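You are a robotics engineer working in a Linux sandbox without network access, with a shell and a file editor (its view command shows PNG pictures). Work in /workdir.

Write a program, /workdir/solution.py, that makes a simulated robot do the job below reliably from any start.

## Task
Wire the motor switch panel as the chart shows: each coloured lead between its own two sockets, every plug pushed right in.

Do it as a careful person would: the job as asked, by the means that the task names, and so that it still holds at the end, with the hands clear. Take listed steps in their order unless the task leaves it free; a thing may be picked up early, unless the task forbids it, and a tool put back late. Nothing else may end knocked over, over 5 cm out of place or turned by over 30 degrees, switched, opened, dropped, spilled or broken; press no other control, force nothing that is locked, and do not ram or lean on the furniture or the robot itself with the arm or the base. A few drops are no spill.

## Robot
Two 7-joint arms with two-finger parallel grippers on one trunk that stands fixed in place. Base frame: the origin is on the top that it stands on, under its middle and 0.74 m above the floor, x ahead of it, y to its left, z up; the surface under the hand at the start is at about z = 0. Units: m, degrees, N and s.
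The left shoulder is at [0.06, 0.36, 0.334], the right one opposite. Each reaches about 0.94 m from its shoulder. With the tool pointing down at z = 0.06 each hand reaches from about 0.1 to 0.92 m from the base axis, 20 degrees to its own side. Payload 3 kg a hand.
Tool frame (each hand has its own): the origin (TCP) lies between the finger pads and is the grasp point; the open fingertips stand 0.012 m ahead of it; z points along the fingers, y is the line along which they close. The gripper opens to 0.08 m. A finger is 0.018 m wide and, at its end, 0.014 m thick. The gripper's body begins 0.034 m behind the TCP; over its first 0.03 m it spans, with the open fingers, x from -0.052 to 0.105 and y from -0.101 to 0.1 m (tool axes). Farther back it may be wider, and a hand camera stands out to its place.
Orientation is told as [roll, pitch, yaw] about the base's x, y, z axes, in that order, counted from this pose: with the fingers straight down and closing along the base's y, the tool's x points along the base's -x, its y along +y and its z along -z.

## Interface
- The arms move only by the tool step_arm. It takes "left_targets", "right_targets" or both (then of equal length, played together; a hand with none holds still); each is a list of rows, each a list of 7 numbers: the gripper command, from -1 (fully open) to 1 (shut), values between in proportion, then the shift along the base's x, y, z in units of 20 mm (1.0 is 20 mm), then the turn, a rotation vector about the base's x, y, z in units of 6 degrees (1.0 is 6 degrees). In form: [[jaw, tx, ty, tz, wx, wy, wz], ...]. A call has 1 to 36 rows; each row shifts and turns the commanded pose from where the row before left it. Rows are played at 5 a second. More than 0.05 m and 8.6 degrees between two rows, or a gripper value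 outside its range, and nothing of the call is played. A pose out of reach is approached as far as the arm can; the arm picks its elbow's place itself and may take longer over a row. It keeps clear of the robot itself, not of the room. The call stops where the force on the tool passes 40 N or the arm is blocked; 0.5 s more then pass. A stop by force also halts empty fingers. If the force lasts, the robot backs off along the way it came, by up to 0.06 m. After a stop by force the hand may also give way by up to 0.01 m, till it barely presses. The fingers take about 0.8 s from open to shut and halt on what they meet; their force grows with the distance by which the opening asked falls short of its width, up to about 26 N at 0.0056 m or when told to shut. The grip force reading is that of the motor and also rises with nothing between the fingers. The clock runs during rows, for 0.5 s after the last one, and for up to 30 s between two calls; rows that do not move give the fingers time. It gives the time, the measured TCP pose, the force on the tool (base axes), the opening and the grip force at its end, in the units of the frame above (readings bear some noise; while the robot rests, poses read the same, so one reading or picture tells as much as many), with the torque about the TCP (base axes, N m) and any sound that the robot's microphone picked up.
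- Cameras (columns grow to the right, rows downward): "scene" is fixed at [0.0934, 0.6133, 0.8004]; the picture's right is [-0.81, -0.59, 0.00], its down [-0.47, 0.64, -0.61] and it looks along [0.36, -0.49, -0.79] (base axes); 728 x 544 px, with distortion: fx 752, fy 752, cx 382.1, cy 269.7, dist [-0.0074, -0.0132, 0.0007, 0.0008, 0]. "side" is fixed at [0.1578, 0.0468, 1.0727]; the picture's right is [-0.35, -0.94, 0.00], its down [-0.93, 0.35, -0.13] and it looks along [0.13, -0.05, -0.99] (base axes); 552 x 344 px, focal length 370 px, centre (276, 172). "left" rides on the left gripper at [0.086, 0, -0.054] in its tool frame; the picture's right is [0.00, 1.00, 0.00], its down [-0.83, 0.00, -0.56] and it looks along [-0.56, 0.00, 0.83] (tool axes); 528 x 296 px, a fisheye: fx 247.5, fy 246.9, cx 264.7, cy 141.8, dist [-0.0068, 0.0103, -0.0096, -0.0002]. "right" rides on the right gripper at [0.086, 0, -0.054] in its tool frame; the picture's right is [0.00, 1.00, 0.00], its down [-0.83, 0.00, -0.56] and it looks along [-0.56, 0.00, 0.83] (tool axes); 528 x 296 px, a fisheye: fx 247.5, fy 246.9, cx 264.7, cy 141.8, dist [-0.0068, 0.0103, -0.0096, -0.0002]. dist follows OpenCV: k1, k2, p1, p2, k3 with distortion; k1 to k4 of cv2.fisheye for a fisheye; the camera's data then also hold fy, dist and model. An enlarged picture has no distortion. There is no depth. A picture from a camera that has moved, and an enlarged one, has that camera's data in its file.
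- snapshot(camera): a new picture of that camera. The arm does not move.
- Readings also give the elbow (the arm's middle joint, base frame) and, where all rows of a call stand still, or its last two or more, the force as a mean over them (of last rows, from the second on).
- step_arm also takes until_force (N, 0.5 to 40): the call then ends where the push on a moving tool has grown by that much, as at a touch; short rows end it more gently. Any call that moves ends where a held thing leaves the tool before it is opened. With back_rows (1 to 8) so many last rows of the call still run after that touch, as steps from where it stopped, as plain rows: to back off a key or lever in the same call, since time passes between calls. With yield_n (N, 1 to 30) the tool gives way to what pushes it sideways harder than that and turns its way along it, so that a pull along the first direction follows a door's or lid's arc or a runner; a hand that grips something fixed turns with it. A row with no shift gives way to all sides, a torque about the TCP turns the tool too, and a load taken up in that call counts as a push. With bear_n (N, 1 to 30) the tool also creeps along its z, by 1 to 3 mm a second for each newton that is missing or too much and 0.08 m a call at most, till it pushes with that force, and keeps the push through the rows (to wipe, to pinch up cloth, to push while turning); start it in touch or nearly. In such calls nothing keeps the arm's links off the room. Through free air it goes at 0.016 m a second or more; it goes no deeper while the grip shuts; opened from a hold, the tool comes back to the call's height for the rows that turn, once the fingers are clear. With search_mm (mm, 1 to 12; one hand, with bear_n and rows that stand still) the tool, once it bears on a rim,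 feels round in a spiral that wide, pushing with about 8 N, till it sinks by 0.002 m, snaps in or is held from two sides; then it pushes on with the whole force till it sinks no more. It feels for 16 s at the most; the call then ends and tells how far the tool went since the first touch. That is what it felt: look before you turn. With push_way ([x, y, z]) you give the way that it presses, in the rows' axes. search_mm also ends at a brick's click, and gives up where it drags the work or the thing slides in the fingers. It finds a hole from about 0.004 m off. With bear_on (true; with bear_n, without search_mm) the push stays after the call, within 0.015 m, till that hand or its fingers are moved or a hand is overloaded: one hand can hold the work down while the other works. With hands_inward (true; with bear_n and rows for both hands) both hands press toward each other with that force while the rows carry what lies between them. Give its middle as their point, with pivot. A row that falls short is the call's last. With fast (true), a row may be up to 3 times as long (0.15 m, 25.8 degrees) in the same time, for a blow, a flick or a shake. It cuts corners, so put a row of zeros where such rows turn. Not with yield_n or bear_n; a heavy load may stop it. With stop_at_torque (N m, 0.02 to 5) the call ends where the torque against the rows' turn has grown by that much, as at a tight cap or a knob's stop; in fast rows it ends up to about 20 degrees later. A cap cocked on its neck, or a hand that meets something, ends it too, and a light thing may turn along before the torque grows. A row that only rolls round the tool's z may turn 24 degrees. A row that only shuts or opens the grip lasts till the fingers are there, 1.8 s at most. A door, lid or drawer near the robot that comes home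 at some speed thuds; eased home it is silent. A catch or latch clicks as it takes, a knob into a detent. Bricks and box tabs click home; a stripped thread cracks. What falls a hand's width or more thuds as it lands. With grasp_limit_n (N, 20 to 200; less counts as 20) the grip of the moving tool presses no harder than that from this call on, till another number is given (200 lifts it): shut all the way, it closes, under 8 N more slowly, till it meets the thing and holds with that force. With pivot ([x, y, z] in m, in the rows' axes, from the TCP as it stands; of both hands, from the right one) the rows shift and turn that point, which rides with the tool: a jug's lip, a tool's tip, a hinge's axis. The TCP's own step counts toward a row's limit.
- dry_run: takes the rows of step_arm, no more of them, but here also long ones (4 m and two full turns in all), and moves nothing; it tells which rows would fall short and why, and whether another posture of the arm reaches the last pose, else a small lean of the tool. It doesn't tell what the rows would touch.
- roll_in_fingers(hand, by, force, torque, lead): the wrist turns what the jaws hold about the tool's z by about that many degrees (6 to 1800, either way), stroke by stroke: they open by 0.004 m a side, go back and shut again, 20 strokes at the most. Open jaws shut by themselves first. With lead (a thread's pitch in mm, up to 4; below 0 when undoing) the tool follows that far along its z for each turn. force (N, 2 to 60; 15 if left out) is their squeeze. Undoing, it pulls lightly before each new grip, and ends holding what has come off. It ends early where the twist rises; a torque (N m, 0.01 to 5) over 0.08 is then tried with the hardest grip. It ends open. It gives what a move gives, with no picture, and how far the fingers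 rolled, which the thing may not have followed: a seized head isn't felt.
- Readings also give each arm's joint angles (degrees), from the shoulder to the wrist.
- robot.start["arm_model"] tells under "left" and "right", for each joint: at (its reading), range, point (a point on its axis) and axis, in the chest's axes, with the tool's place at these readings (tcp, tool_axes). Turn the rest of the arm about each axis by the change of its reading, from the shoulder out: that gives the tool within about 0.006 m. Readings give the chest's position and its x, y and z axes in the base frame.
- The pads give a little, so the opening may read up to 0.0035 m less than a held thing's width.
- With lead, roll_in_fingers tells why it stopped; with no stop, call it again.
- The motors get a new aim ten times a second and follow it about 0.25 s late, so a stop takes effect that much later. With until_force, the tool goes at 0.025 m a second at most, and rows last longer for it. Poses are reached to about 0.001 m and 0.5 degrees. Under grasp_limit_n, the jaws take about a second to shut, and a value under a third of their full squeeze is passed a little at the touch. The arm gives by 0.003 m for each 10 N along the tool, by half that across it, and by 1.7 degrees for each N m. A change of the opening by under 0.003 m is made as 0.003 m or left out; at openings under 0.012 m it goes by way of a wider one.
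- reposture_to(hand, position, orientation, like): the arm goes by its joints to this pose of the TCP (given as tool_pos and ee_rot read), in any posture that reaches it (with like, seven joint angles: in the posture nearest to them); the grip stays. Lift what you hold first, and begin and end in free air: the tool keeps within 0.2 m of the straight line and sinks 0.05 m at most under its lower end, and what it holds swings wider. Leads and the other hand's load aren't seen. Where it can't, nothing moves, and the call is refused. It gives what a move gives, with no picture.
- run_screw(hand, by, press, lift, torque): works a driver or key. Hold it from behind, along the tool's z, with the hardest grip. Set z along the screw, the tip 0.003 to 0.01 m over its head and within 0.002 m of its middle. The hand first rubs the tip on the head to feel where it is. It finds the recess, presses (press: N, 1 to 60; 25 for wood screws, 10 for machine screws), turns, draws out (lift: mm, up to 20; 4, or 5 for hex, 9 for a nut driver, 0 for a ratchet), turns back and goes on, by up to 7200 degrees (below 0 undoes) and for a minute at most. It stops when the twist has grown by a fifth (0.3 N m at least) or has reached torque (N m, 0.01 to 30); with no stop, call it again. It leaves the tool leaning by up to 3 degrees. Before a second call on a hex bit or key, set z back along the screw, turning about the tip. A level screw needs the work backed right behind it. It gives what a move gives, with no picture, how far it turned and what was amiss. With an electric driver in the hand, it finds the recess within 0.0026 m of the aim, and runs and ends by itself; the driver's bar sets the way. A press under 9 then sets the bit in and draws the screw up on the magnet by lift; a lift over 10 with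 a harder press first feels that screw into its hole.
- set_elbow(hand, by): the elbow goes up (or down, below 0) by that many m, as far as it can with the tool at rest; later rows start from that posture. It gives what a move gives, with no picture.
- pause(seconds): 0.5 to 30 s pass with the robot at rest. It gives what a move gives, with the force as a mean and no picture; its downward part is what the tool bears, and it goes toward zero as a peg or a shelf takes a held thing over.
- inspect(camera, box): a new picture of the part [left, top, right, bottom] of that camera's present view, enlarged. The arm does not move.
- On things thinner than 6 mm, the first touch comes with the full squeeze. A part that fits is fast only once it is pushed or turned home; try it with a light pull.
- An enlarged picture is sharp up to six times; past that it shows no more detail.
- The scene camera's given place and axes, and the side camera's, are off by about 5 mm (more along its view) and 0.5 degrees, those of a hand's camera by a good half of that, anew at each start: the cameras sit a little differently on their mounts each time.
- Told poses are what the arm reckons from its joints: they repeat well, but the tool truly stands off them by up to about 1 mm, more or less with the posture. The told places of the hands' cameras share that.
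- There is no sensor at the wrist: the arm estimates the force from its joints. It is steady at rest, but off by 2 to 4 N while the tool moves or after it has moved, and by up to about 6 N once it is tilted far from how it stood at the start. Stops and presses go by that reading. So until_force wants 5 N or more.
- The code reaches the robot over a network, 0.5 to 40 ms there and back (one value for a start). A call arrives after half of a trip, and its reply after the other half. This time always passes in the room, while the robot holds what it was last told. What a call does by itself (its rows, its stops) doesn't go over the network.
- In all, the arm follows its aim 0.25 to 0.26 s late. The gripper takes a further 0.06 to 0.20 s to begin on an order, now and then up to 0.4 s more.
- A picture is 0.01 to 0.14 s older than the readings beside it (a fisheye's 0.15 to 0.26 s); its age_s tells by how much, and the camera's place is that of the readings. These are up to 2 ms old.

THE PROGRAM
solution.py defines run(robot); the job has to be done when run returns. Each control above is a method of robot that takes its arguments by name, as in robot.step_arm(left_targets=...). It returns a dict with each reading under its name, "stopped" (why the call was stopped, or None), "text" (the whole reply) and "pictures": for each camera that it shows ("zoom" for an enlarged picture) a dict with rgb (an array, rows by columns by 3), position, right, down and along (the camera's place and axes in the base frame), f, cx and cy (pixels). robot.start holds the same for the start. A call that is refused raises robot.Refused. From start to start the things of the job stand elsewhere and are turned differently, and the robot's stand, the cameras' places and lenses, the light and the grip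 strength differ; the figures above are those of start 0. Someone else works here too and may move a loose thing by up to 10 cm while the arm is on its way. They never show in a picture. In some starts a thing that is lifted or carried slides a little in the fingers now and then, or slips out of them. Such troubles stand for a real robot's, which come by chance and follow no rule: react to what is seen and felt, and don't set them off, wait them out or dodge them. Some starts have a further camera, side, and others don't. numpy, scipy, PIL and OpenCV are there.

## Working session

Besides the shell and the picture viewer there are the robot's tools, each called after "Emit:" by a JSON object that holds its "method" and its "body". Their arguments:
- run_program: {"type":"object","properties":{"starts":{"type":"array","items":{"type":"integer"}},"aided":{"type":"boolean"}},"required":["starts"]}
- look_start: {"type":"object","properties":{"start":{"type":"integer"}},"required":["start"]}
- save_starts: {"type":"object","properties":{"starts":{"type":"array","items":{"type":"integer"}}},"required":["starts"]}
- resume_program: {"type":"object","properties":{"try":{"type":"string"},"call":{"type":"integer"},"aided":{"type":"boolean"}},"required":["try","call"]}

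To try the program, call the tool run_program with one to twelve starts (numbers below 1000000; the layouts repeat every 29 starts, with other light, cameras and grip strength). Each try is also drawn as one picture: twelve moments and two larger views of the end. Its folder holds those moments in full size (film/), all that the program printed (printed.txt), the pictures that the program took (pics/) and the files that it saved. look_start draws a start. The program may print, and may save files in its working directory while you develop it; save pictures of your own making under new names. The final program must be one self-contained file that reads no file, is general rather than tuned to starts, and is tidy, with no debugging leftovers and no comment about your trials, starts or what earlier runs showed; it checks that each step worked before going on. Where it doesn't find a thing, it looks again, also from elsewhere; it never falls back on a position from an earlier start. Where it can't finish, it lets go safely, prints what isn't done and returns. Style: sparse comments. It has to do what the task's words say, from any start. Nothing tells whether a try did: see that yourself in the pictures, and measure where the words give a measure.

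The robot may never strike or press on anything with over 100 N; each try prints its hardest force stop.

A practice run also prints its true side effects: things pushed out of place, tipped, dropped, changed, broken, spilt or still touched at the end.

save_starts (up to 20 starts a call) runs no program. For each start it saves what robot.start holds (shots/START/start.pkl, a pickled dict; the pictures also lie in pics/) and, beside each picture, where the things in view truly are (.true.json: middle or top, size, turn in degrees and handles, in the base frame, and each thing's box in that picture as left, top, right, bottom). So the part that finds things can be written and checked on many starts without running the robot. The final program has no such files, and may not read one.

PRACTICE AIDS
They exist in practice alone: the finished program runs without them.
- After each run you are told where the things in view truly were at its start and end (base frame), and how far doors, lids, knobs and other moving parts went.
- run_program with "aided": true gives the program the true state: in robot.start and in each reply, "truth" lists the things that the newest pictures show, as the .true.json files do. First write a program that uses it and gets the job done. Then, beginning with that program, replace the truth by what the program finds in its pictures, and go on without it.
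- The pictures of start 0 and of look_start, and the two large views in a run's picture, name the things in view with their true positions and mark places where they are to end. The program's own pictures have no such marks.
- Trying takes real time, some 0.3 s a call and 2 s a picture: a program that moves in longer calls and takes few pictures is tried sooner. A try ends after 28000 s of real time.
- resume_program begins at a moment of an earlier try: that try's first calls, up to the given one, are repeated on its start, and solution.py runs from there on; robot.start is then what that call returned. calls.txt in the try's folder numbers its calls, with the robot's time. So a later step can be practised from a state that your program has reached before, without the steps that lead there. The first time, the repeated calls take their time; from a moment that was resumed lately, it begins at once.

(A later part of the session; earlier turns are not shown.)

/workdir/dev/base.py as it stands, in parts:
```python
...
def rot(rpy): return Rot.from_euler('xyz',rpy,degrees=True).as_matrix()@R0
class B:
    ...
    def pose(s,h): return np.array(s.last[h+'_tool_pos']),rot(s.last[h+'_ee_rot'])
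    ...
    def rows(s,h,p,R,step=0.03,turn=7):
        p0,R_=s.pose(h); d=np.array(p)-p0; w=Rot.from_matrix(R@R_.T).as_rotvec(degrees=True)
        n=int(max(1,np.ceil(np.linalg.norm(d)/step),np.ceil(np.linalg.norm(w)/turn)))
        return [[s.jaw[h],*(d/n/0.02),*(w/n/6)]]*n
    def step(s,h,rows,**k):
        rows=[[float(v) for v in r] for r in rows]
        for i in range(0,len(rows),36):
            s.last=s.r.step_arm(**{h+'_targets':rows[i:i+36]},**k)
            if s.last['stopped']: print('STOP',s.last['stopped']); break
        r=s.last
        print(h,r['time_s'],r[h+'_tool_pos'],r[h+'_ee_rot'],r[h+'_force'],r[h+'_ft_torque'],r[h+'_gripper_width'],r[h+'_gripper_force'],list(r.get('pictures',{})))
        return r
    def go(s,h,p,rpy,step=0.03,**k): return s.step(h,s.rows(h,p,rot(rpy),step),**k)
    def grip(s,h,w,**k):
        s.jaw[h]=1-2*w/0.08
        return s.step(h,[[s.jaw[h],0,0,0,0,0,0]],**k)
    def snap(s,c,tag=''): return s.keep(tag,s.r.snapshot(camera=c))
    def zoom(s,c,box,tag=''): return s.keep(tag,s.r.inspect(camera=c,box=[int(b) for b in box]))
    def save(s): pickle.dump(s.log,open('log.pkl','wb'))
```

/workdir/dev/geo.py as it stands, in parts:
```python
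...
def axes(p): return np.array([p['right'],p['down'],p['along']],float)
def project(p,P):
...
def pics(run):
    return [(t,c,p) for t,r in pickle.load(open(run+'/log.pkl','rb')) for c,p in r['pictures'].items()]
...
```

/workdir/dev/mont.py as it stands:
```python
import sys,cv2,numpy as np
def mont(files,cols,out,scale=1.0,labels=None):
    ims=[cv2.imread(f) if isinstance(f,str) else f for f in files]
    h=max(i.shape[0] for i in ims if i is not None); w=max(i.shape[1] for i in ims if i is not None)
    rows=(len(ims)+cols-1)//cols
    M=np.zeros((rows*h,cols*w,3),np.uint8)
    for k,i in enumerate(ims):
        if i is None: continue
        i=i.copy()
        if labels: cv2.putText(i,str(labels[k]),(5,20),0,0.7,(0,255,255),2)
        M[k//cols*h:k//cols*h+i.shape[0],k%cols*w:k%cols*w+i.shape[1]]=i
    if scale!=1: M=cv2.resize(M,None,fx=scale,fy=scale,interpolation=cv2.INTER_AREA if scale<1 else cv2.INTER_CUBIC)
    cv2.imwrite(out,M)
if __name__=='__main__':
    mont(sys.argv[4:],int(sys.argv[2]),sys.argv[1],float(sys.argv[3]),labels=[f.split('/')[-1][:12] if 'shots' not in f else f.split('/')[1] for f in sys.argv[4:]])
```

View /workdir/tmp/a.png

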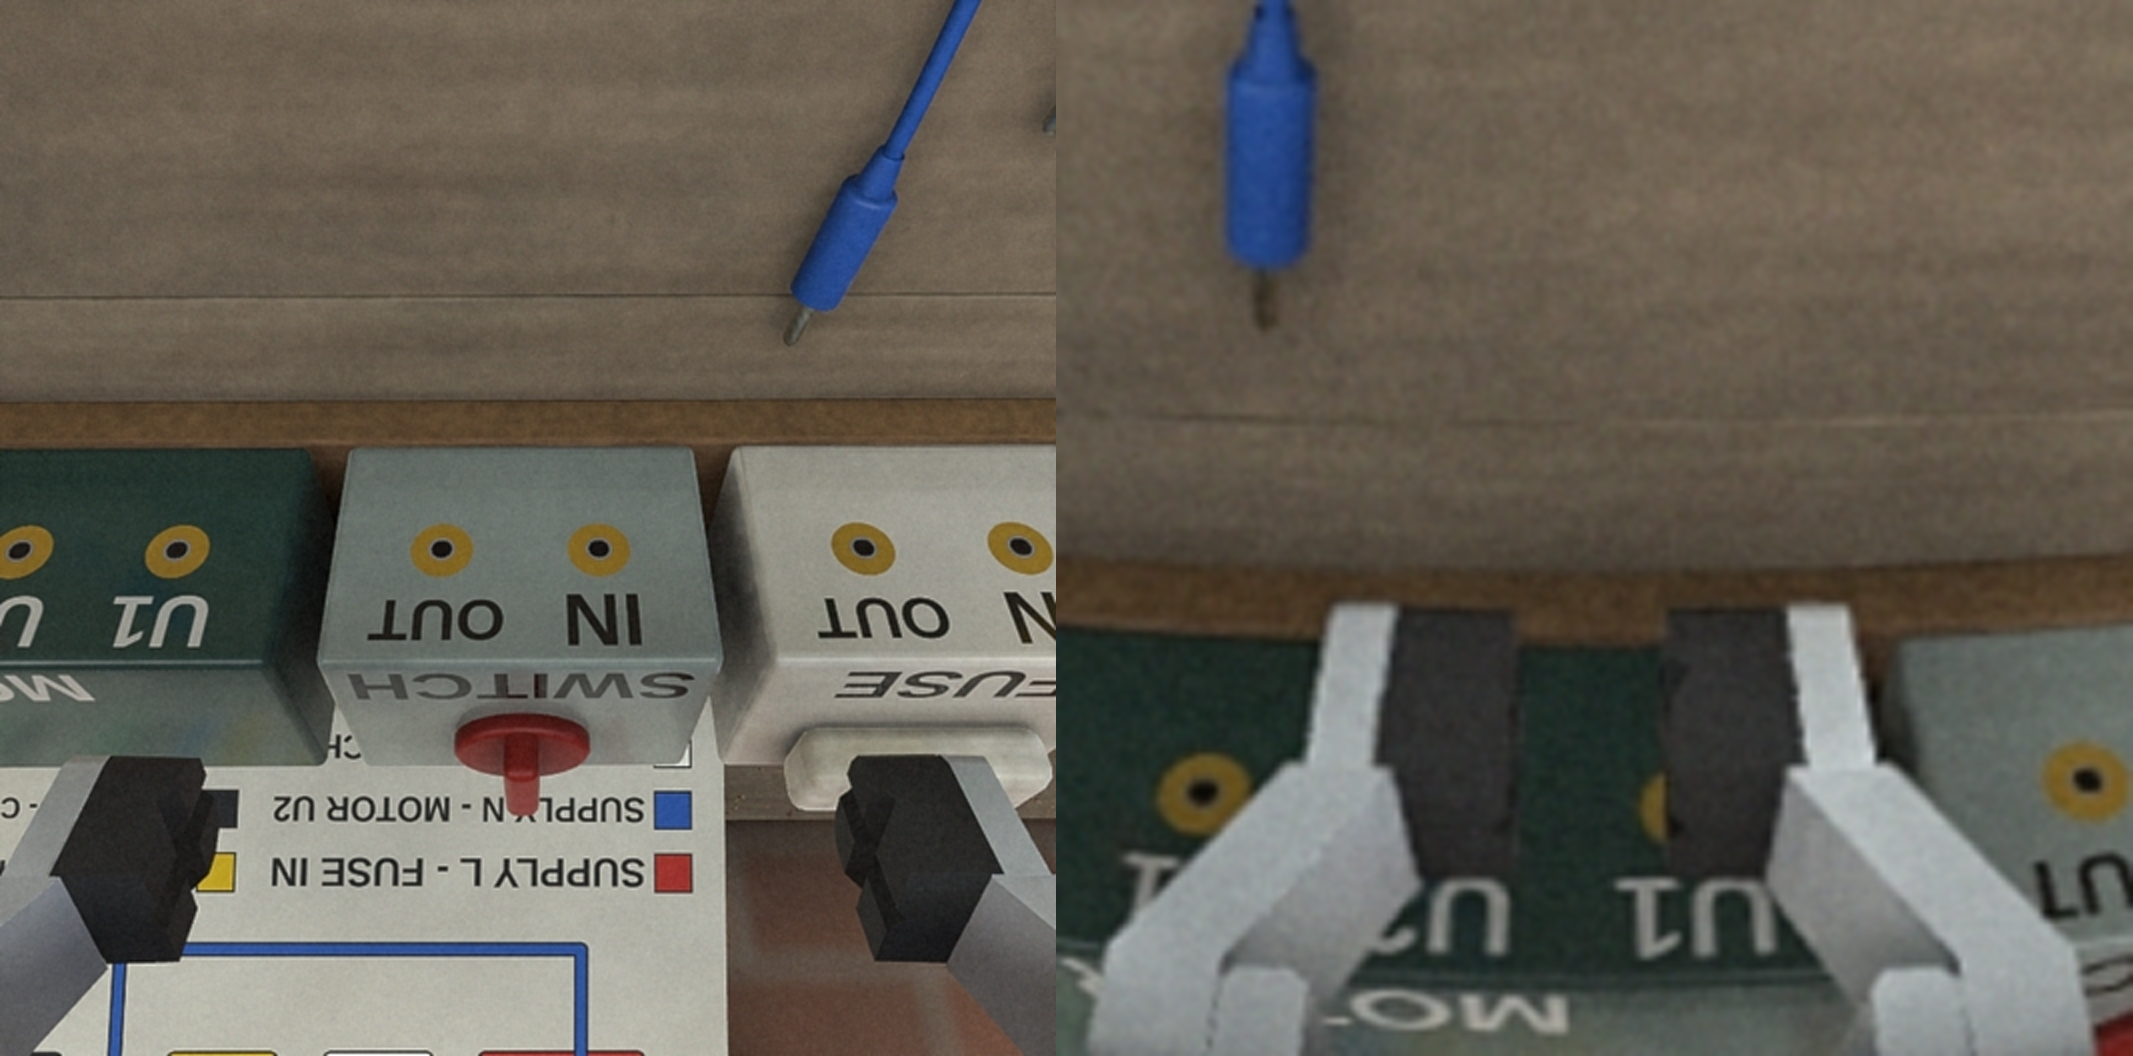

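```bash
cd /workdir; cat > dev/e2.py <<'E'
def run(robot):
    b=B(robot)
    b.go('left',[0.35,0.5,0.3],[0,0,0])
    b.go('right',[0.40,-0.25,0.30],[0,0,0])
    b.go('right',[0.37,-0.26,0.10],[0,0,15]); b.grip('right',0.03); b.snap('right'); b.zoom('right',[200,30,328,158])
    b.go('right',[0.331,-0.2523,0.05],[0,0,15]); b.snap('right'); b.zoom('right',[200,130,328,258])
    b.go('right',[0.331,-0.2523,0.02],[0,0,15],step=0.01); b.zoom('right',[200,168,328,296])
    b.go('right',[0.331,-0.2523,0.005],[0,0,15],step=0.002,until_force=6)
    p,R=b.pose('right')
    b.go('right',p+[0,0,0.002],[0,0,15])
    b.grip('right',0); b.zoom('right',[200,168,328,296])
    r=b.go('right',[0.331,-0.2523,0.05],[0,0,15],step=0.01); r=b.zoom('right',[200,168,328,296]); b.snap('right')
    def tr(r): print([t for t in r['truth'] if 'red' in t['name']])
    tr(r)
    for z in (0.1,0.15,0.2,0.25,0.3):
        b.go('right',[0.35,-0.2523,z],[0,0,0],step=0.015); tr(b.snap('scene')); b.snap('right')
    b.zoom('right',[220,208,308,296])
    b.go('right',[0.35,0.1,0.3],[0,0,0],step=0.02); tr(b.snap('scene'))
    b.go('right',[0.35,0.1,0.2],[0,0,0],step=0.02); tr(b.snap('scene'))
    b.go('right',[0.38,0.118,0.1],[0,0,0],step=0.02); tr(b.snap('scene'))
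    b.go('right',[0.395,0.118,0.053],[0,0,0],step=0.02); tr(b.snap('scene')); b.snap('right'); b.zoom('right',[220,208,308,296]); b.snap('side')
    b.save()
E
cat dev/base.py dev/e2.py > solution.py
```

```text
(no output)
```

Emit:
{"method": "run_program", "body": {"starts": [0], "aided": true}}

```text
start 0: the program ran to its end; ended at 31 s after 45 calls; force stops 0; side effects: rail red b is still touched; picture: runs/004_start0/film.png
truly, at the start (base frame, m): yellow link lead middle [0.267, 0.234, 0.003]; yellow plug middle [0.35, 0.254, 0.006], turned -92.0 degrees; yellow plug middle [0.348, 0.208, 0.006], turned -92.0 degrees; green link lead middle [0.247, 0.145, 0.003]; green plug middle [0.332, 0.151, 0.006], turned -102.0 degrees; green plug middle [0.323, 0.106, 0.006], turned -101.0 degrees; blue link lead middle [0.26, -0.023, 0.003]; blue plug middle [0.379, 0.068, 0.006], turned -99.0 degrees; blue plug middle [0.345, -0.145, 0.006], turned -99.0 degrees; red link lead middle [0.246, -0.251, 0.003]; red plug middle [0.32, -0.208, 0.006], turned -75.0 degrees; red plug middle [0.332, -0.252, 0.006], turned -75.0 degrees; black link lead middle [0.299, -0.327, 0.003]; black plug middle [0.385, -0.325, 0.006], turned -103.0 degrees; black plug middle [0.374, -0.369, 0.006], turned -103.0 degrees; white link lead middle [0.304, 0.38, 0.003]
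truly, at the end (base frame, m): yellow link lead middle [0.267, 0.234, 0.003]; yellow plug middle [0.35, 0.254, 0.006], turned -92.0 degrees; yellow plug middle [0.348, 0.208, 0.006], turned -92.0 degrees; green link lead middle [0.247, 0.146, 0.003]; green plug middle [0.332, 0.151, 0.006], turned -102.0 degrees; green plug middle [0.323, 0.106, 0.006], turned -103.0 degrees; blue link lead middle [0.26, -0.023, 0.003]; blue plug middle [0.379, 0.068, 0.006], turned -99.0 degrees; blue plug middle [0.345, -0.145, 0.006], turned -99.0 degrees; red link lead middle [0.285, 0.097, 0.07]; red plug middle [0.26, 0.114, 0.018], turned 6.0 degrees; red plug middle [0.396, 0.117, 0.044], turned -90.0 degrees; white link lead middle [0.304, 0.38, 0.003]; white plug middle [0.389, 0.371, 0.006], turned -111.0 degrees; white plug middle [0.372, 0.328, 0.006], turned -111.0 degrees; wiring chart middle [0.712, -0.126, 0.133], turned -91.0 degrees
e': [0.012, 0.012, 0.052], 'yaw': 61.0, 'tilt': 6, 'foot_top_z': [0.042, 0.095]}, {'name': 'red plug', 'centre': [0.351, -0.252, 0.292], 'size': [0.012, 0.012, 0.052], 'yaw': -90.0, 'tilt': 90, 'foot_top_z': [0.285, 0.298]}]
right 26.1 [0.3495, 0.0992, 0.3] [0.1, -0.2, 0.1] [-0.5, -0.8, -1.7] [0.05, -0.21, 0.11] 0.0104 25.7 []
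[{'name': 'red link lead', 'centre': [0.28, 0.073, 0.202], 'corners': [[0.266, 0.057, 0.184], [0.266, 0.057, 0.189], [0.327, 0.099, 0.291], [0.327, 0.099, 0.291]], 'top_z': 0.291}, {'name': 'red plug', 'centre': [0.276, 0.065, 0.066], 'size': [0.012, 0.012, 0.052], 'yaw': 67.0, 'tilt': 8, 'foot_top_z': [0.039, 0.093]}, {'name': 'red plug', 'centre': [0.351, 0.099, 0.291], 'size': [0.012, 0.012, 0.052], 'yaw': -90.0, 'tilt': 90, 'foot_top_z': [0.285, 0.297]}]
right 27.8 [0.3499, 0.1001, 0.1999] [0.2, -0.2, 0.1] [-0.3, -0.8, 0.5] [0.13, 0.04, 0.04] 0.0104 26.4 []
[{'name': 'red link lead', 'centre': [0.254, 0.085, 0.135], 'corners': [[0.219, 0.076, 0.122], [0.224, 0.068, 0.145], [0.328, 0.099, 0.191], [0.328, 0.099, 0.191]], 'top_z': 0.191}, {'name': 'red plug', 'centre': [0.266, 0.109, 0.023], 'size': [0.012, 0.012, 0.052], 'yaw': 32.0, 'tilt': 30, 'foot_top_z': [-0.003, 0.049]}, {'name': 'red plug', 'centre': [0.352, 0.099, 0.191], 'size': [0.012, 0.012, 0.052], 'yaw': -90.0, 'tilt': 90, 'foot_top_z': [0.185, 0.197]}]
right 29.5 [0.3802, 0.1183, 0.1] [-0.1, 0.1, 0.0] [-0.4, -0.1, -0.5] [0.06, 0.02, 0.19] 0.0104 26.1 []
[{'name': 'red link lead', 'centre': [0.268, 0.099, 0.092], 'corners': [[0.223, 0.108, 0.066], [0.227, 0.091, 0.109], [0.358, 0.118, 0.091], [0.358, 0.118, 0.091]], 'top_z': 0.121}, {'name': 'red plug', 'centre': [0.259, 0.113, 0.018], 'size': [0.012, 0.012, 0.052], 'yaw': 16.0, 'tilt': 49, 'foot_top_z': [-0.005, 0.04]}, {'name': 'red plug', 'centre': [0.382, 0.118, 0.091], 'size': [0.012, 0.012, 0.052], 'yaw': -90.0, 'tilt': 90, 'foot_top_z': [0.085, 0.097]}]
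right 30.6 [0.3945, 0.118, 0.0531] [-0.2, 0.2, 0.0] [-1.1, -0.8, 0.5] [0.07, -0.05, 0.12] 0.0104 26.2 []
[{'name': 'red link lead', 'centre': [0.285, 0.097, 0.07], 'corners': [[0.231, 0.114, 0.055], [0.237, 0.097, 0.087], [0.372, 0.117, 0.044], [0.372, 0.117, 0.044]], 'top_z': 0.101}, {'name': 'red plug', 'centre': [0.261, 0.114, 0.018], 'size': [0.012, 0.012, 0.052], 'yaw': 6.0, 'tilt': 48, 'foot_top_z': [-0.004, 0.041]}, {'name': 'red plug', 'centre': [0.396, 0.117, 0.044], 'size': [0.012, 0.012, 0.052], 'yaw': -90.0, 'tilt': 90, 'foot_top_z': [0.038, 0.051]}]
```

```bash
cd /workdir; grep -E '^(right|STOP)' runs/004_start0/printed.txt | head -16;  ls runs/004_start0/pics/*.png | grep -v 000_; python3 dev/mont.py tmp/a.png 4 0.9 $(ls runs/004_start0/pics/*.png | grep -v 000_ | grep -v -E 'scene|side')
```

```text
right 4.6 [0.4002, -0.2502, 0.2997] [0.1, -0.2, 0.1] [0.3, -1.2, -1.2] [0.25, 0.12, -0.04] 0.0799 0.2 []
right 6.5 [0.3701, -0.2598, 0.1008] [0.1, 0.0, 14.9] [0.2, -1.0, -0.2] [0.11, 0.13, -0.03] 0.0799 0.1 []
right 7.9 [0.3697, -0.2602, 0.1009] [0.1, 0.0, 14.9] [0.3, -1.1, -0.2] [0.08, 0.14, -0.05] 0.0306 0.1 []
right 9.0 [0.3313, -0.2518, 0.0503] [0.0, 0.0, 14.9] [-1.2, -0.6, -0.5] [0.12, -0.17, 0.05] 0.0306 0.0 []
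right 10.3 [0.3315, -0.2529, 0.0194] [0.1, 0.0, 14.9] [-0.6, -0.4, -0.5] [0.07, -0.09, 0.1] 0.0306 0.0 []
STOP stopped in row 6 (right hand): the force on the tool changed by as much as was asked; the commanded pose now lies on the row's line, as far along as the tool got
right 12.0 [0.3304, -0.2523, 0.0126] [0.0, 0.0, 14.9] [-0.2, -0.1, 1.0] [0.09, -0.07, 0.03] 0.0306 0.0 []
right 12.7 [0.3307, -0.2524, 0.0145] [-0.2, 0.5, 15.4] [0.7, 0.0, -0.6] [0.08, 0.03, 0.0] 0.0306 0.1 []
right 13.8 [0.3306, -0.2525, 0.0144] [0.0, 0.0, 15.4] [0.2, 0.0, -0.6] [0.09, -0.05, 0.01] 0.0104 26.3 []
right 15.2 [0.3307, -0.2523, 0.0498] [-0.2, 0.3, 14.9] [-0.1, -1.0, -0.8] [0.1, 0.06, -0.02] 0.0104 26.2 []
right 16.5 [0.35, -0.252, 0.1008] [-0.1, 0.0, 0.2] [-1.1, 0.2, -0.9] [0.0, 0.01, 0.01] 0.0104 25.8 []
right 17.8 [0.3497, -0.2527, 0.1492] [-0.1, -0.1, -0.3] [-0.4, -0.8, -1.0] [0.22, 0.04, 0.04] 0.0104 25.6 []
right 19.2 [0.3501, -0.2526, 0.2005] [0.3, 0.0, 0.2] [-0.3, 0.4, -1.4] [0.08, 0.07, -0.03] 0.0104 25.5 []
right 20.5 [0.3506, -0.2524, 0.2499] [0.0, 0.2, -0.4] [-0.4, -0.5, -0.2] [0.18, 0.01, 0.01] 0.0104 26.0 []
right 21.9 [0.3497, -0.2515, 0.3005] [-0.4, -0.2, 0.1] [-1.5, -0.6, -0.7] [0.12, -0.18, 0.05] 0.0104 26.1 []
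right 26.1 [0.3495, 0.0992, 0.3] [0.1, -0.2, 0.1] [-0.5, -0.8, -1.7] [0.05, -0.21, 0.11] 0.0104 25.7 []
runs/004_start0/pics/006_right.png
runs/004_start0/pics/007_zoom.png
runs/004_start0/pics/009_right.png
runs/004_start0/pics/010_zoom.png
runs/004_start0/pics/012_zoom.png
runs/004_start0/pics/017_zoom.png
runs/004_start0/pics/019_zoom.png
runs/004_start0/pics/020_right.png
runs/004_start0/pics/022_scene.png
runs/004_start0/pics/023_right.png
runs/004_start0/pics/025_scene.png
runs/004_start0/pics/026_right.png
runs/004_start0/pics/028_scene.png
runs/004_start0/pics/029_right.png
runs/004_start0/pics/031_scene.png
runs/004_start0/pics/032_right.png
runs/004_start0/pics/034_scene.png
runs/004_start0/pics/035_right.png
runs/004_start0/pics/036_zoom.png
runs/004_start0/pics/038_scene.png
runs/004_start0/pics/040_scene.png
runs/004_start0/pics/042_scene.png
runs/004_start0/pics/044_scene.png
runs/004_start0/pics/045_right.png
runs/004_start0/pics/046_zoom.png
runs/004_start0/pics/047_side.png
```

View /workdir/tmp/a.png

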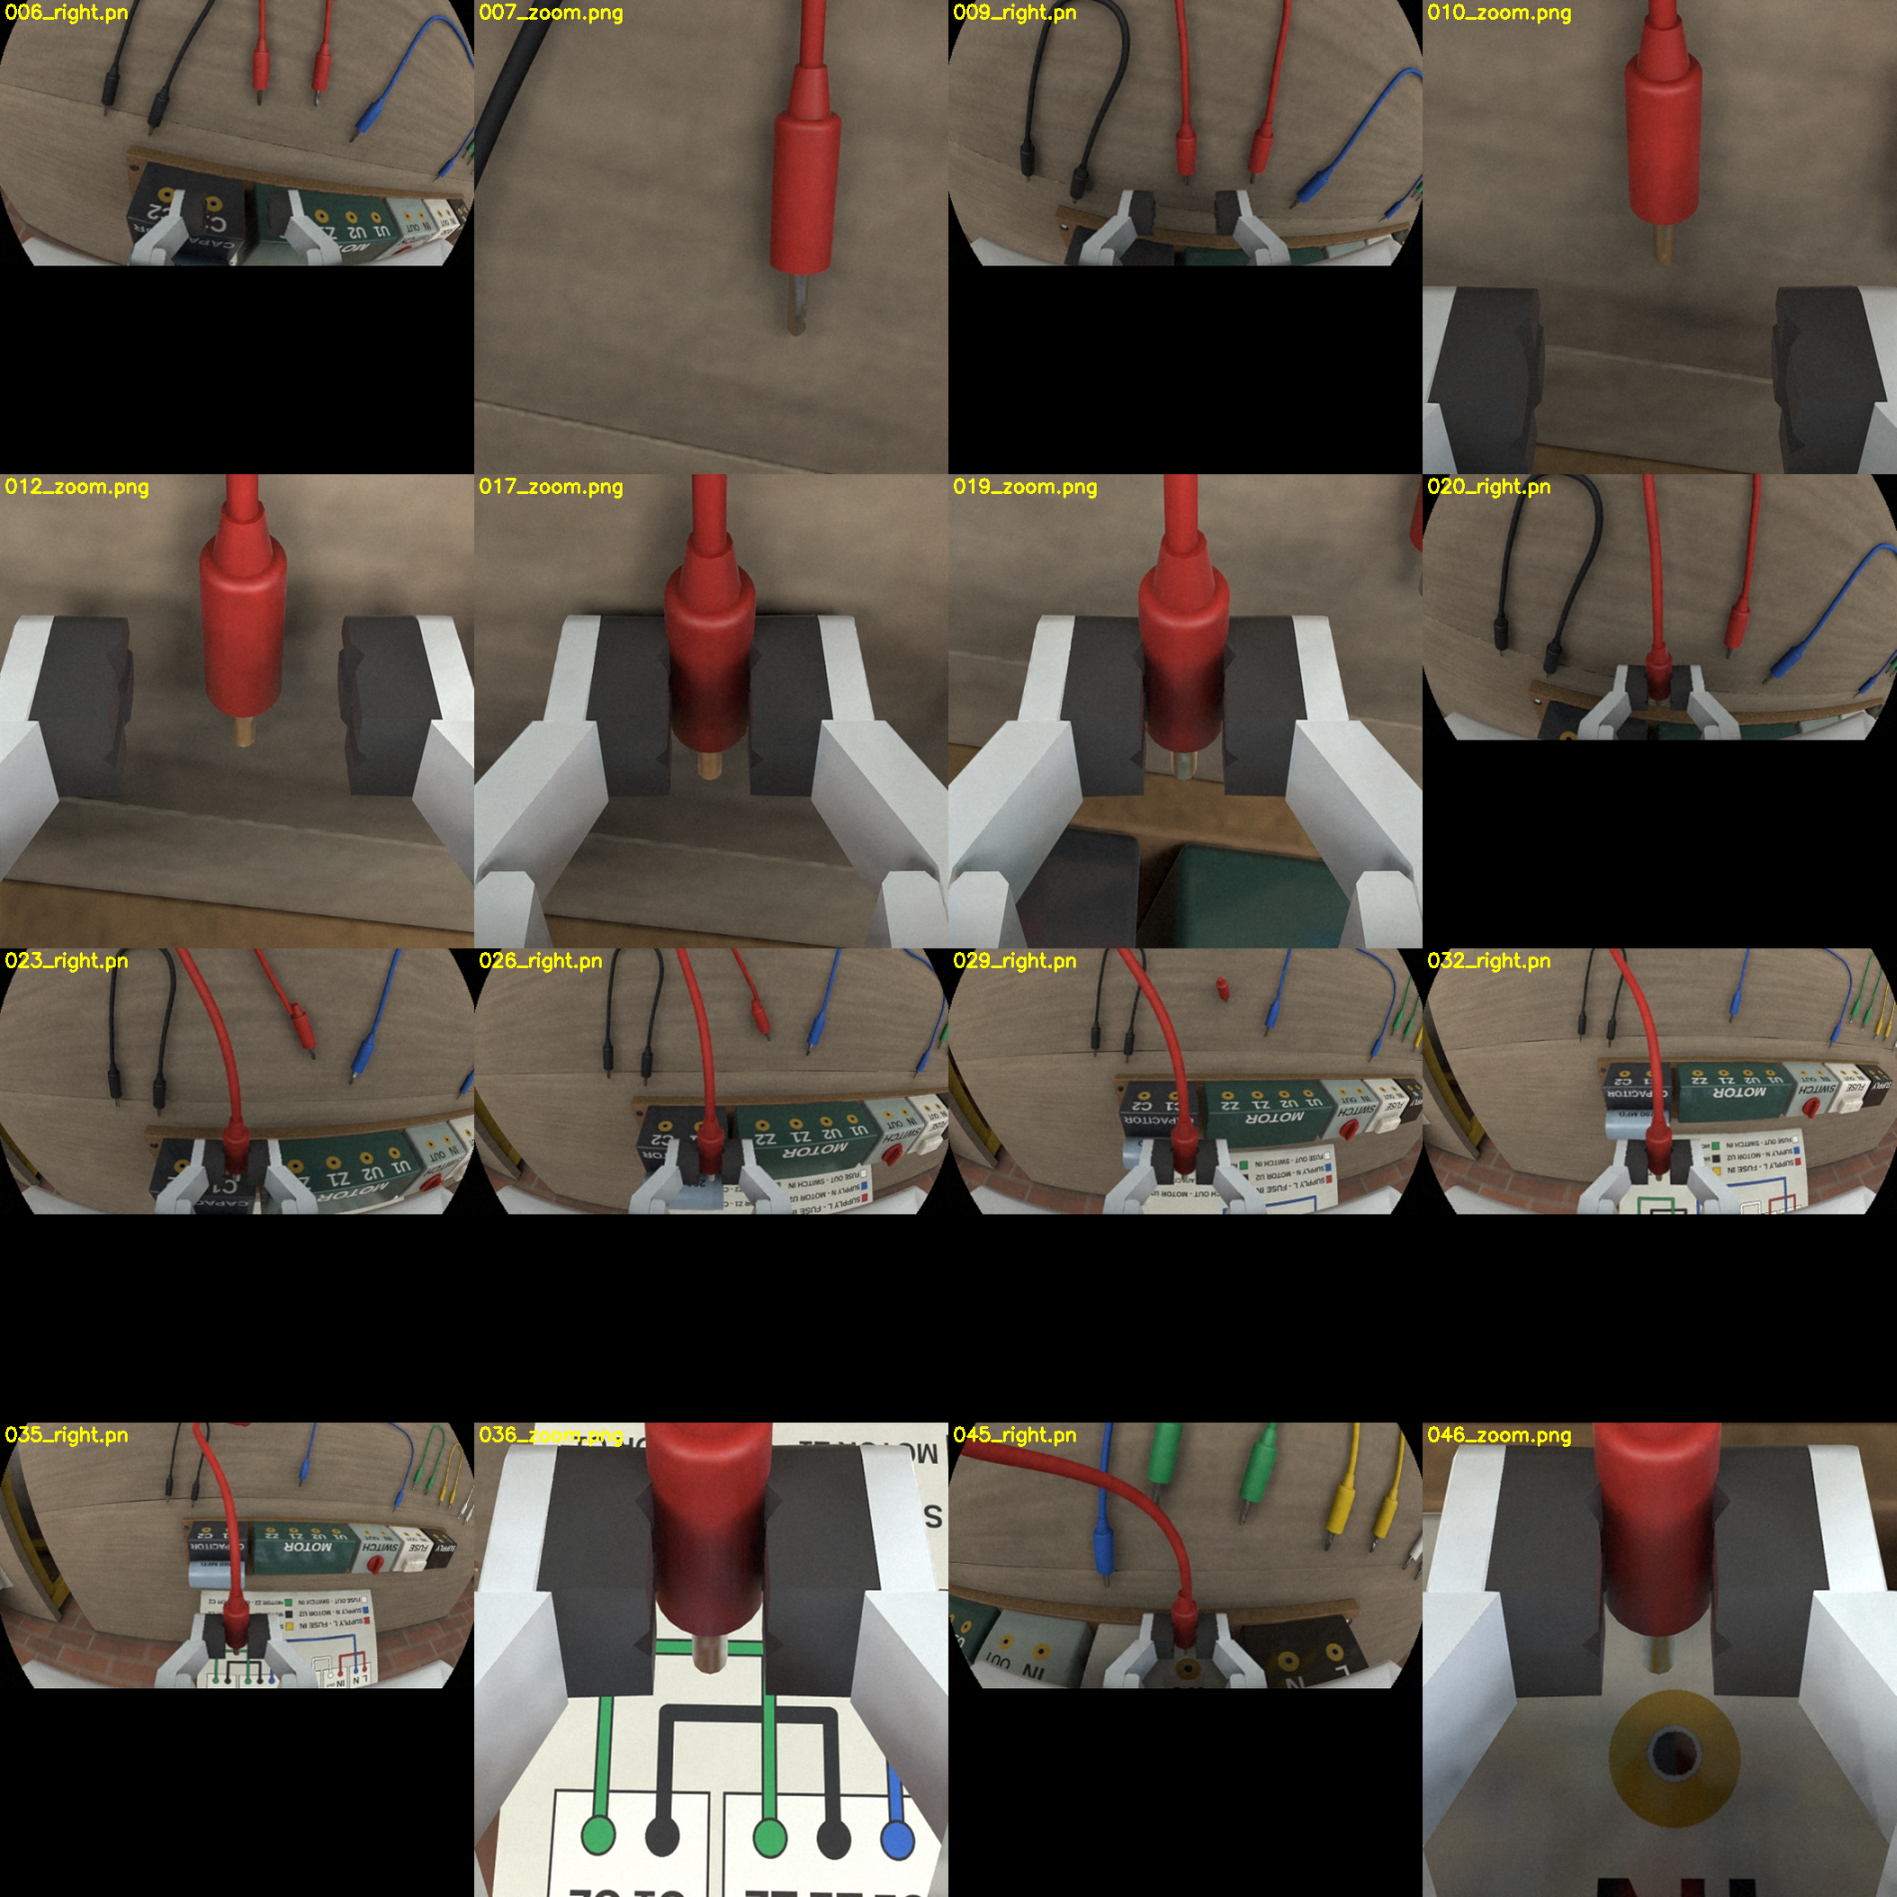

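View /workdir/runs/004_start0/film.png

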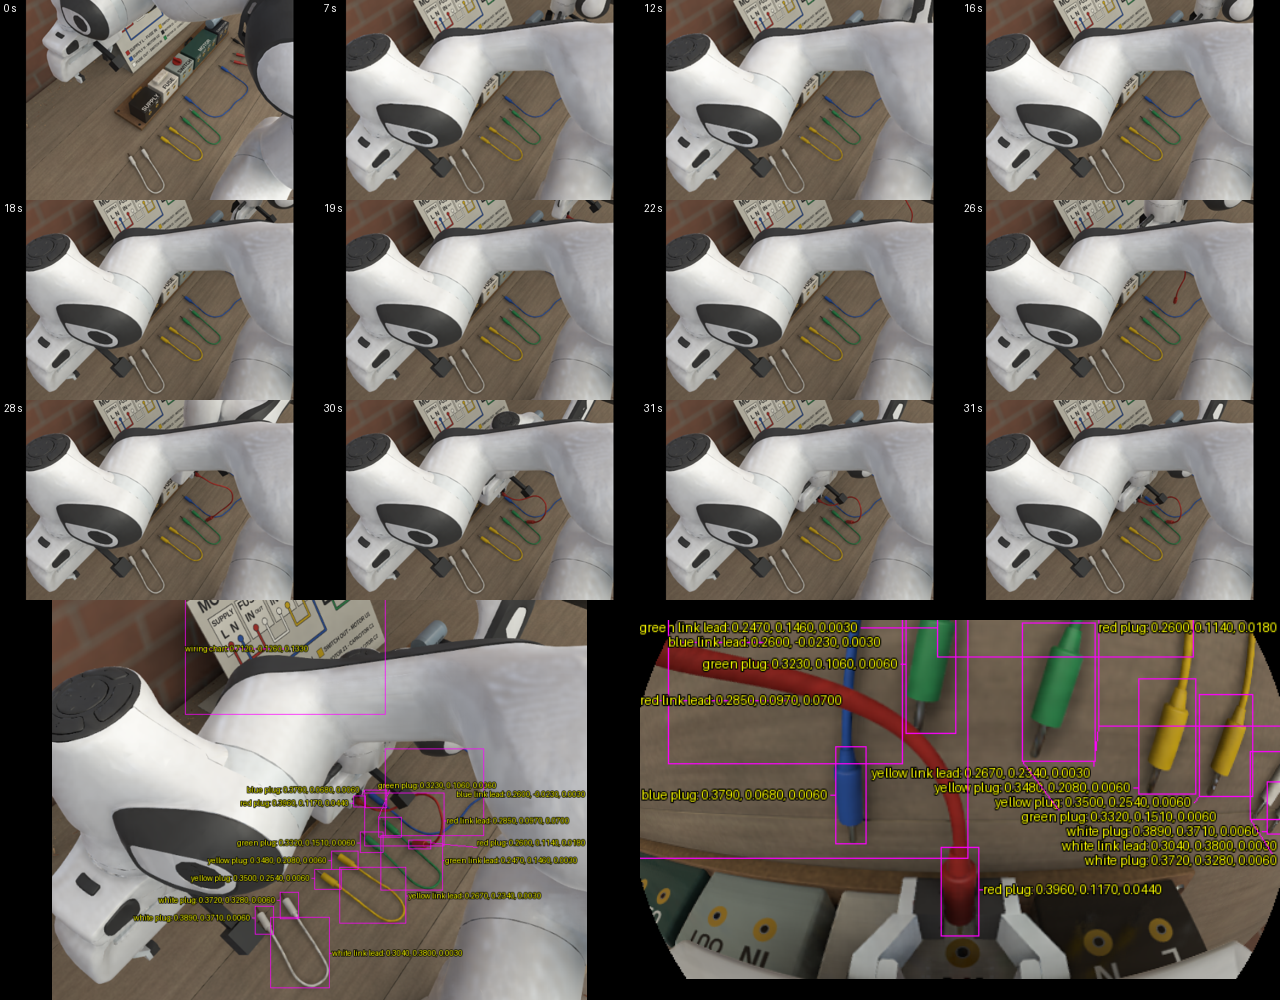

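```bash
cd /workdir; cat > tmp/ba.py <<'E'
import sys; sys.path.insert(0,'dev')
from geo import *
from scipy.optimize import least_squares
from scipy.spatial.transform import Rotation as Rot
np.set_printoptions(precision=4,suppress=True,linewidth=160)
P=pics('runs/003_start0')[:14]+pics('runs/004_start0')
Y0=np.array([0.22,0.182,0.118,0.080,0.016,-0.022,-0.086,-0.124,-0.162,-0.2,-0.264,-0.302])
def rect(p,c,n=48,s=0.00025):
    g=(np.arange(2*n+1)-n)*s
    Q=np.stack([np.full((2*n+1,)*2,c[0]),c[1]+g[None,:]+0*g[:,None],c[2]+g[:,None]+0*g[None,:]],-1)
    uv=project(p,Q).astype(np.float32)
    h,w=p['rgb'].shape[:2]
    if uv.min()<0 or uv[...,0].max()>w-1 or uv[...,1].max()>h-1: return None,None
    return cv2.remap(p['rgb'],uv[...,0],uv[...,1],cv2.INTER_LINEAR),uv
g=(np.arange(65)-32)*0.00025; r=np.hypot(*np.meshgrid(g,g)); T=cv2.GaussianBlur(((r<0.007)&(r>0.0027)).astype(np.float32),(0,0),1.5)
obs=[];cam=None
for k,(t,c,p) in enumerate(P):
    if c in('scene','side'): continue
    if c=='right': cam=p
    for i,y in enumerate(Y0):
        C=np.array([0.438,y,0.0475])
        if (C-p['position'])@p['along']<0.03: continue
        im,uv=rect(p,C,56)
        if im is None: continue
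        f=im.astype(np.float32)+8; ye=np.log(np.minimum(f[...,0],f[...,1]*1.2)/f[...,2])
        m=cv2.matchTemplate(ye,T,cv2.TM_CCOEFF_NORMED); j,l=np.unravel_index(m.argmax(),m.shape)
        if m.max()<0.85 or min(j,l)==0 or max(j,l)==m.shape[0]-1: continue
        dj=0.5*(m[j-1,l]-m[j+1,l])/(m[j-1,l]-2*m[j,l]+m[j+1,l]); dl=0.5*(m[j,l-1]-m[j,l+1])/(m[j,l-1]-2*m[j,l]+m[j,l+1])
        Q=C+np.array([0,l+dl+32-56,j+dj+32-56])*0.00025
        d=Q-p['position']; d/=np.linalg.norm(d)
        obs.append((k,i,p['position'],axes(cam),d,c))
print(len(obs))
def res(x):
    out=[]
    for k,i,o,A,d,c in obs:
        X=np.array([x[6]+x[7]*x[9+i],x[9+i],x[8]])
        oo=o+x[:3]@A; dd=(Rot.from_rotvec(x[3:6]).apply(A@d))@A
        out.append(np.cross(X-oo,dd)*1000)
    return np.r_[np.ravel(out),x[:3]*100]
s=least_squares(res,np.r_[np.zeros(6),0.438,0,0.0475,Y0],loss='soft_l1',f_scale=0.3)
print(s.x[:3]*1000,np.degrees(s.x[3:6]),s.x[6:9],s.x[9:],np.diff(s.x[9:]))
R=res(s.x)[:-3].reshape(-1,3)
for k in sorted(set(o[0] for o in obs)):
    q=R[[o[0]==k for o in obs]]; print(k,P[k][1],len(q),q.mean(0),q.std(0))
E
python3 tmp/ba.py; cat runs/004_start0/calls.txt | tail -5
```

```text
21
[ 0.6984  2.4191 -6.1738] [ 0.3805 -0.2169  0.241 ] [0.4338 0.0015 0.0525] [ 0.2665  0.11    0.1195  0.0815  0.0162 -0.0221 -0.086  -0.124  -0.162  -0.2    -0.264  -0.302 ] [-0.1565  0.0095 -0.038  -0.0652 -0.0384 -0.0639 -0.038  -0.038  -0.038  -0.064  -0.038 ]
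2 right 4 [ 0.3638 -0.0514  0.5215] [0.1425 0.0489 0.2447]
3 zoom 3 [ 0.6812 -0.3159  1.003 ] [0.093  0.0317 0.2352]
5 right 4 [-0.0486 -0.0239 -0.1446] [0.0295 0.2247 0.1518]
7 right 4 [-0.6105  0.7643 -0.8293] [0.1888 0.0525 0.3461]
9 right 2 [ 0.0222 -0.1215 -0.1585] [0.0275 0.0082 0.0114]
13 right 2 [-0.5099  0.8569 -0.0834] [0.1768 0.0227 0.1242]
37 right 2 [-0.3758 -0.3848 -0.0174] [0.0448 0.041  0.0535]
41 30.6 s step_arm
42 30.7 s snapshot
43 30.7 s snapshot
44 30.7 s inspect
45 30.7 s snapshot
```

```bash
cd /workdir; sed -i 's/im,uv=rect(p,C,56)/im,uv=rect(p,C,52)/; s/+32-56,j+dj+32-56/+32-52,j+dj+32-52/; s/if uv.min()<0 or uv\[...,0\].max()>w-1 or uv\[...,1\].max()>h-1: return None,None/if uv[n,n].min()<10 or uv[n,n,0]>w-10 or uv[n,n,1]>h-10: return None,None/; s/if m.max()<0.85/ims.append(cv2.putText(im.copy(),"%.2f"%m.max(),(0,10),0,0.4,(255,0,0)))\n        if m.max()<0.8/; s/^obs=\[\];cam=None/obs=[];cam=None;ims=[]/' tmp/ba.py; cat >> tmp/ba.py <<'E'
from mont import mont
mont([i[...,::-1] for i in ims],16,'tmp/a.png')
E
python3 tmp/ba.py
```

```text
42
[ 0.0188  3.2902 -5.0828] [ 0.5399 -0.5379  0.3916] [0.4349 0.007  0.0522] [ 0.1674  0.2021  0.1178  0.0793  0.0142 -0.0242 -0.088  -0.1275 -0.165  -0.2031 -0.2672 -0.3053] [ 0.0347 -0.0843 -0.0385 -0.0652 -0.0383 -0.0638 -0.0395 -0.0374 -0.0382 -0.064  -0.0381]
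2 right 5 [0.3652 0.0289 0.5639] [0.1868 0.0231 0.2884]
3 zoom 5 [ 0.6479 -0.2307  1.0003] [0.2086 0.0659 0.2797]
5 right 4 [-0.0273  0.0745 -0.2223] [0.0955 0.2128 0.1458]
6 zoom 1 [-0.4363 -0.1269 -1.0042] [0. 0. 0.]
7 right 5 [-0.4568  0.5845 -0.627 ] [0.2272 0.2656 0.2723]
8 zoom 1 [0.0816 0.2889 0.0785] [0. 0. 0.]
9 right 7 [-0.1619 -0.4287 -0.2647] [0.2938 0.227  0.43  ]
11 right 6 [-0.1883  0.1931 -0.2577] [0.2658 0.1468 0.4389]
13 right 3 [-0.4277  1.1365 -0.1055] [0.5902 0.2387 0.1907]
23 right 2 [ 0.4    -0.3097  0.4285] [0.1276 0.0092 0.2584]
37 right 3 [-0.1165 -0.1533  0.019 ] [0.1413 0.0516 0.1118]
```

View /workdir/tmp/a.png

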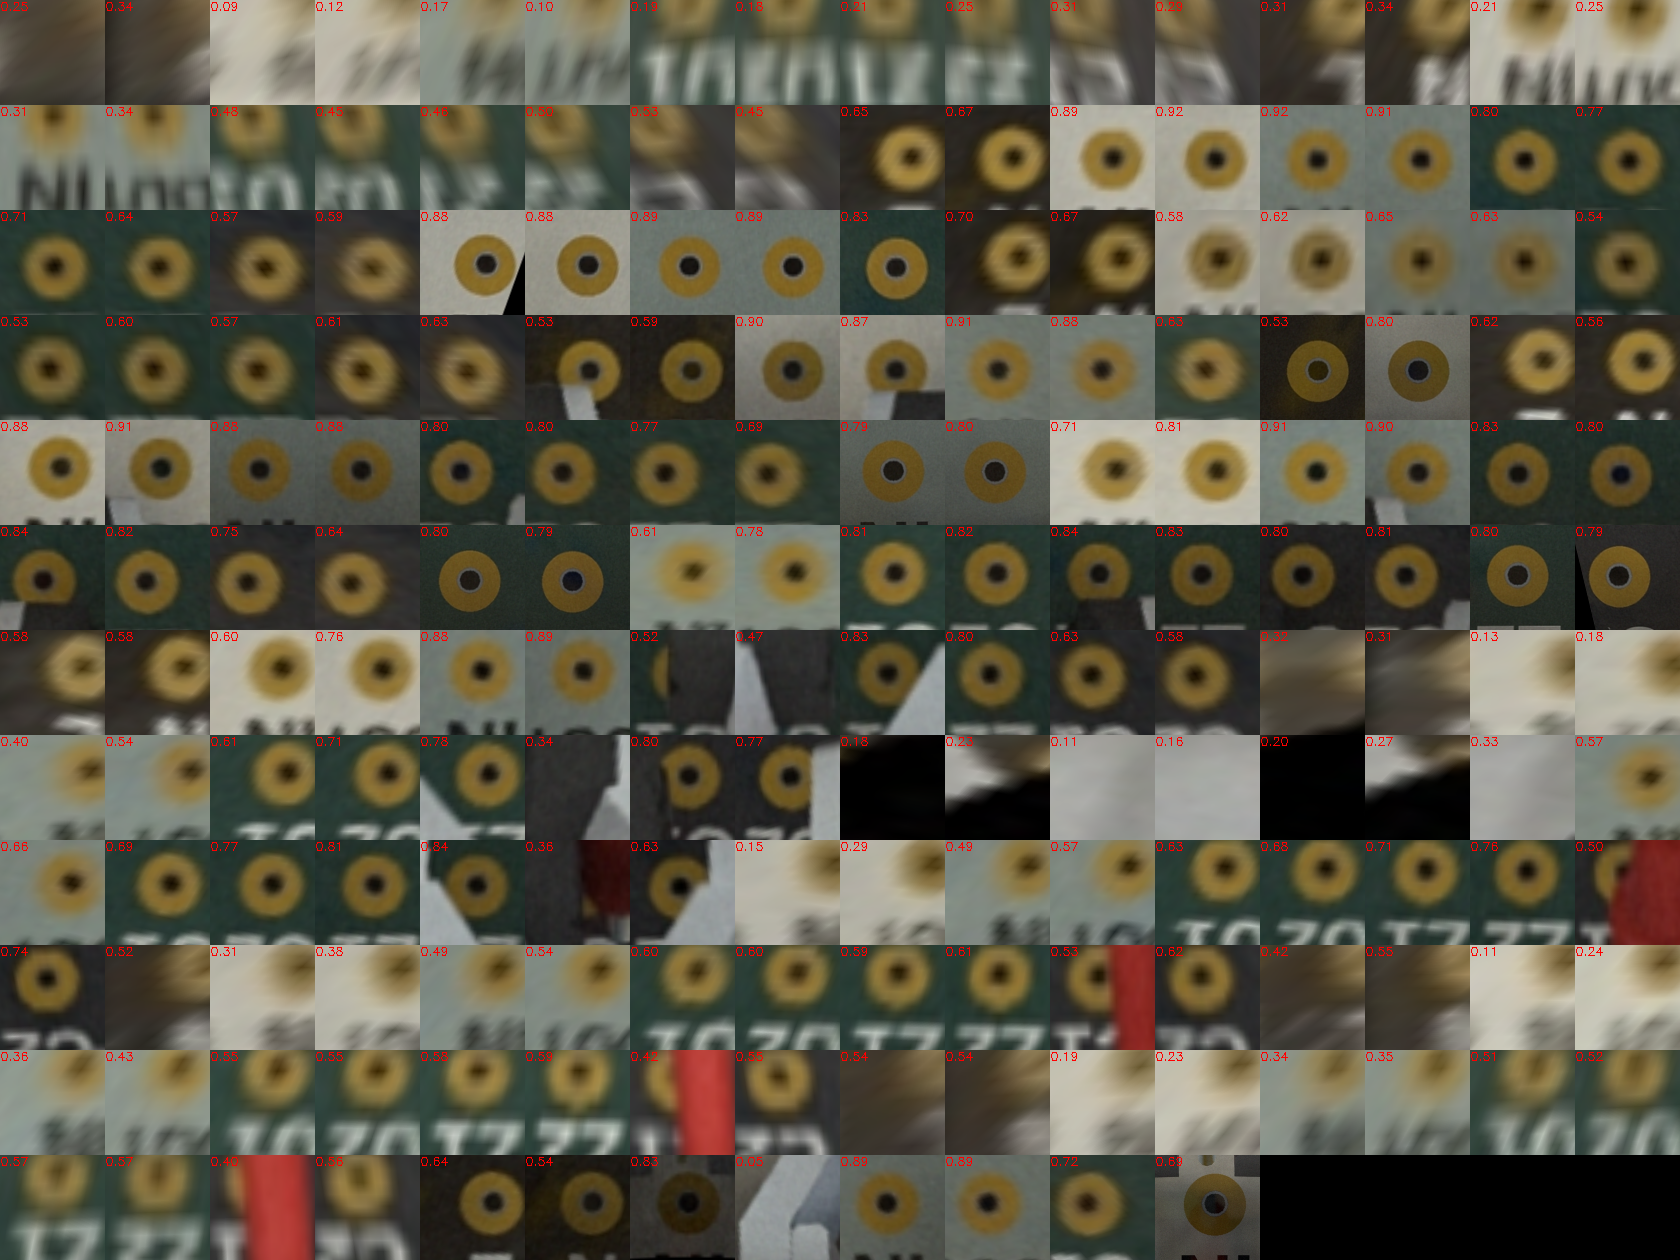

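```bash
cd /workdir; cat > dev/e3.py <<'E'
def run(robot):
    b=B(robot); b.jaw['right']=1
    b.last=robot.pause(seconds=0.5)
    def tr():
        r=b.zoom('right',[220,208,308,296]); print('   ',[(t['centre'],t['yaw'],t['tilt']) for t in r['truth'] if 'red plug' in t['name']])
    for dz in (0.0,0.002,0.004,0.006,0.008,0.010,0.012):
        print('dz',dz)
        b.step('right',b.rows('right',[0.400,0.1188,0.053+dz],rot([0,0,0]))+[[1,0,0,0,0,0,0]]*2)
        r=b.go('right',[0.43,0.1188,0.053+dz],[0,0,0],step=0.002,until_force=6)
        print(r['text'].split('\n')[0][:100], [l for l in r['text'].split('\n') if 'sound' in l])
        tr()
        if r['right_tool_pos'][0]>0.415:
            for F in (10,15,20,25):
                r=b.go('right',np.array(b.last['right_tool_pos'])+[0.012,0,0],[0,0,0],step=0.001,until_force=F); print(r['text']); tr()
            break
        p=b.pose('right')[0]; b.go('right',[0.40,p[1],p[2]],[0,0,0])
    b.save()
E
cat dev/base.py dev/e3.py > solution.py
```

```text
(no output)
```

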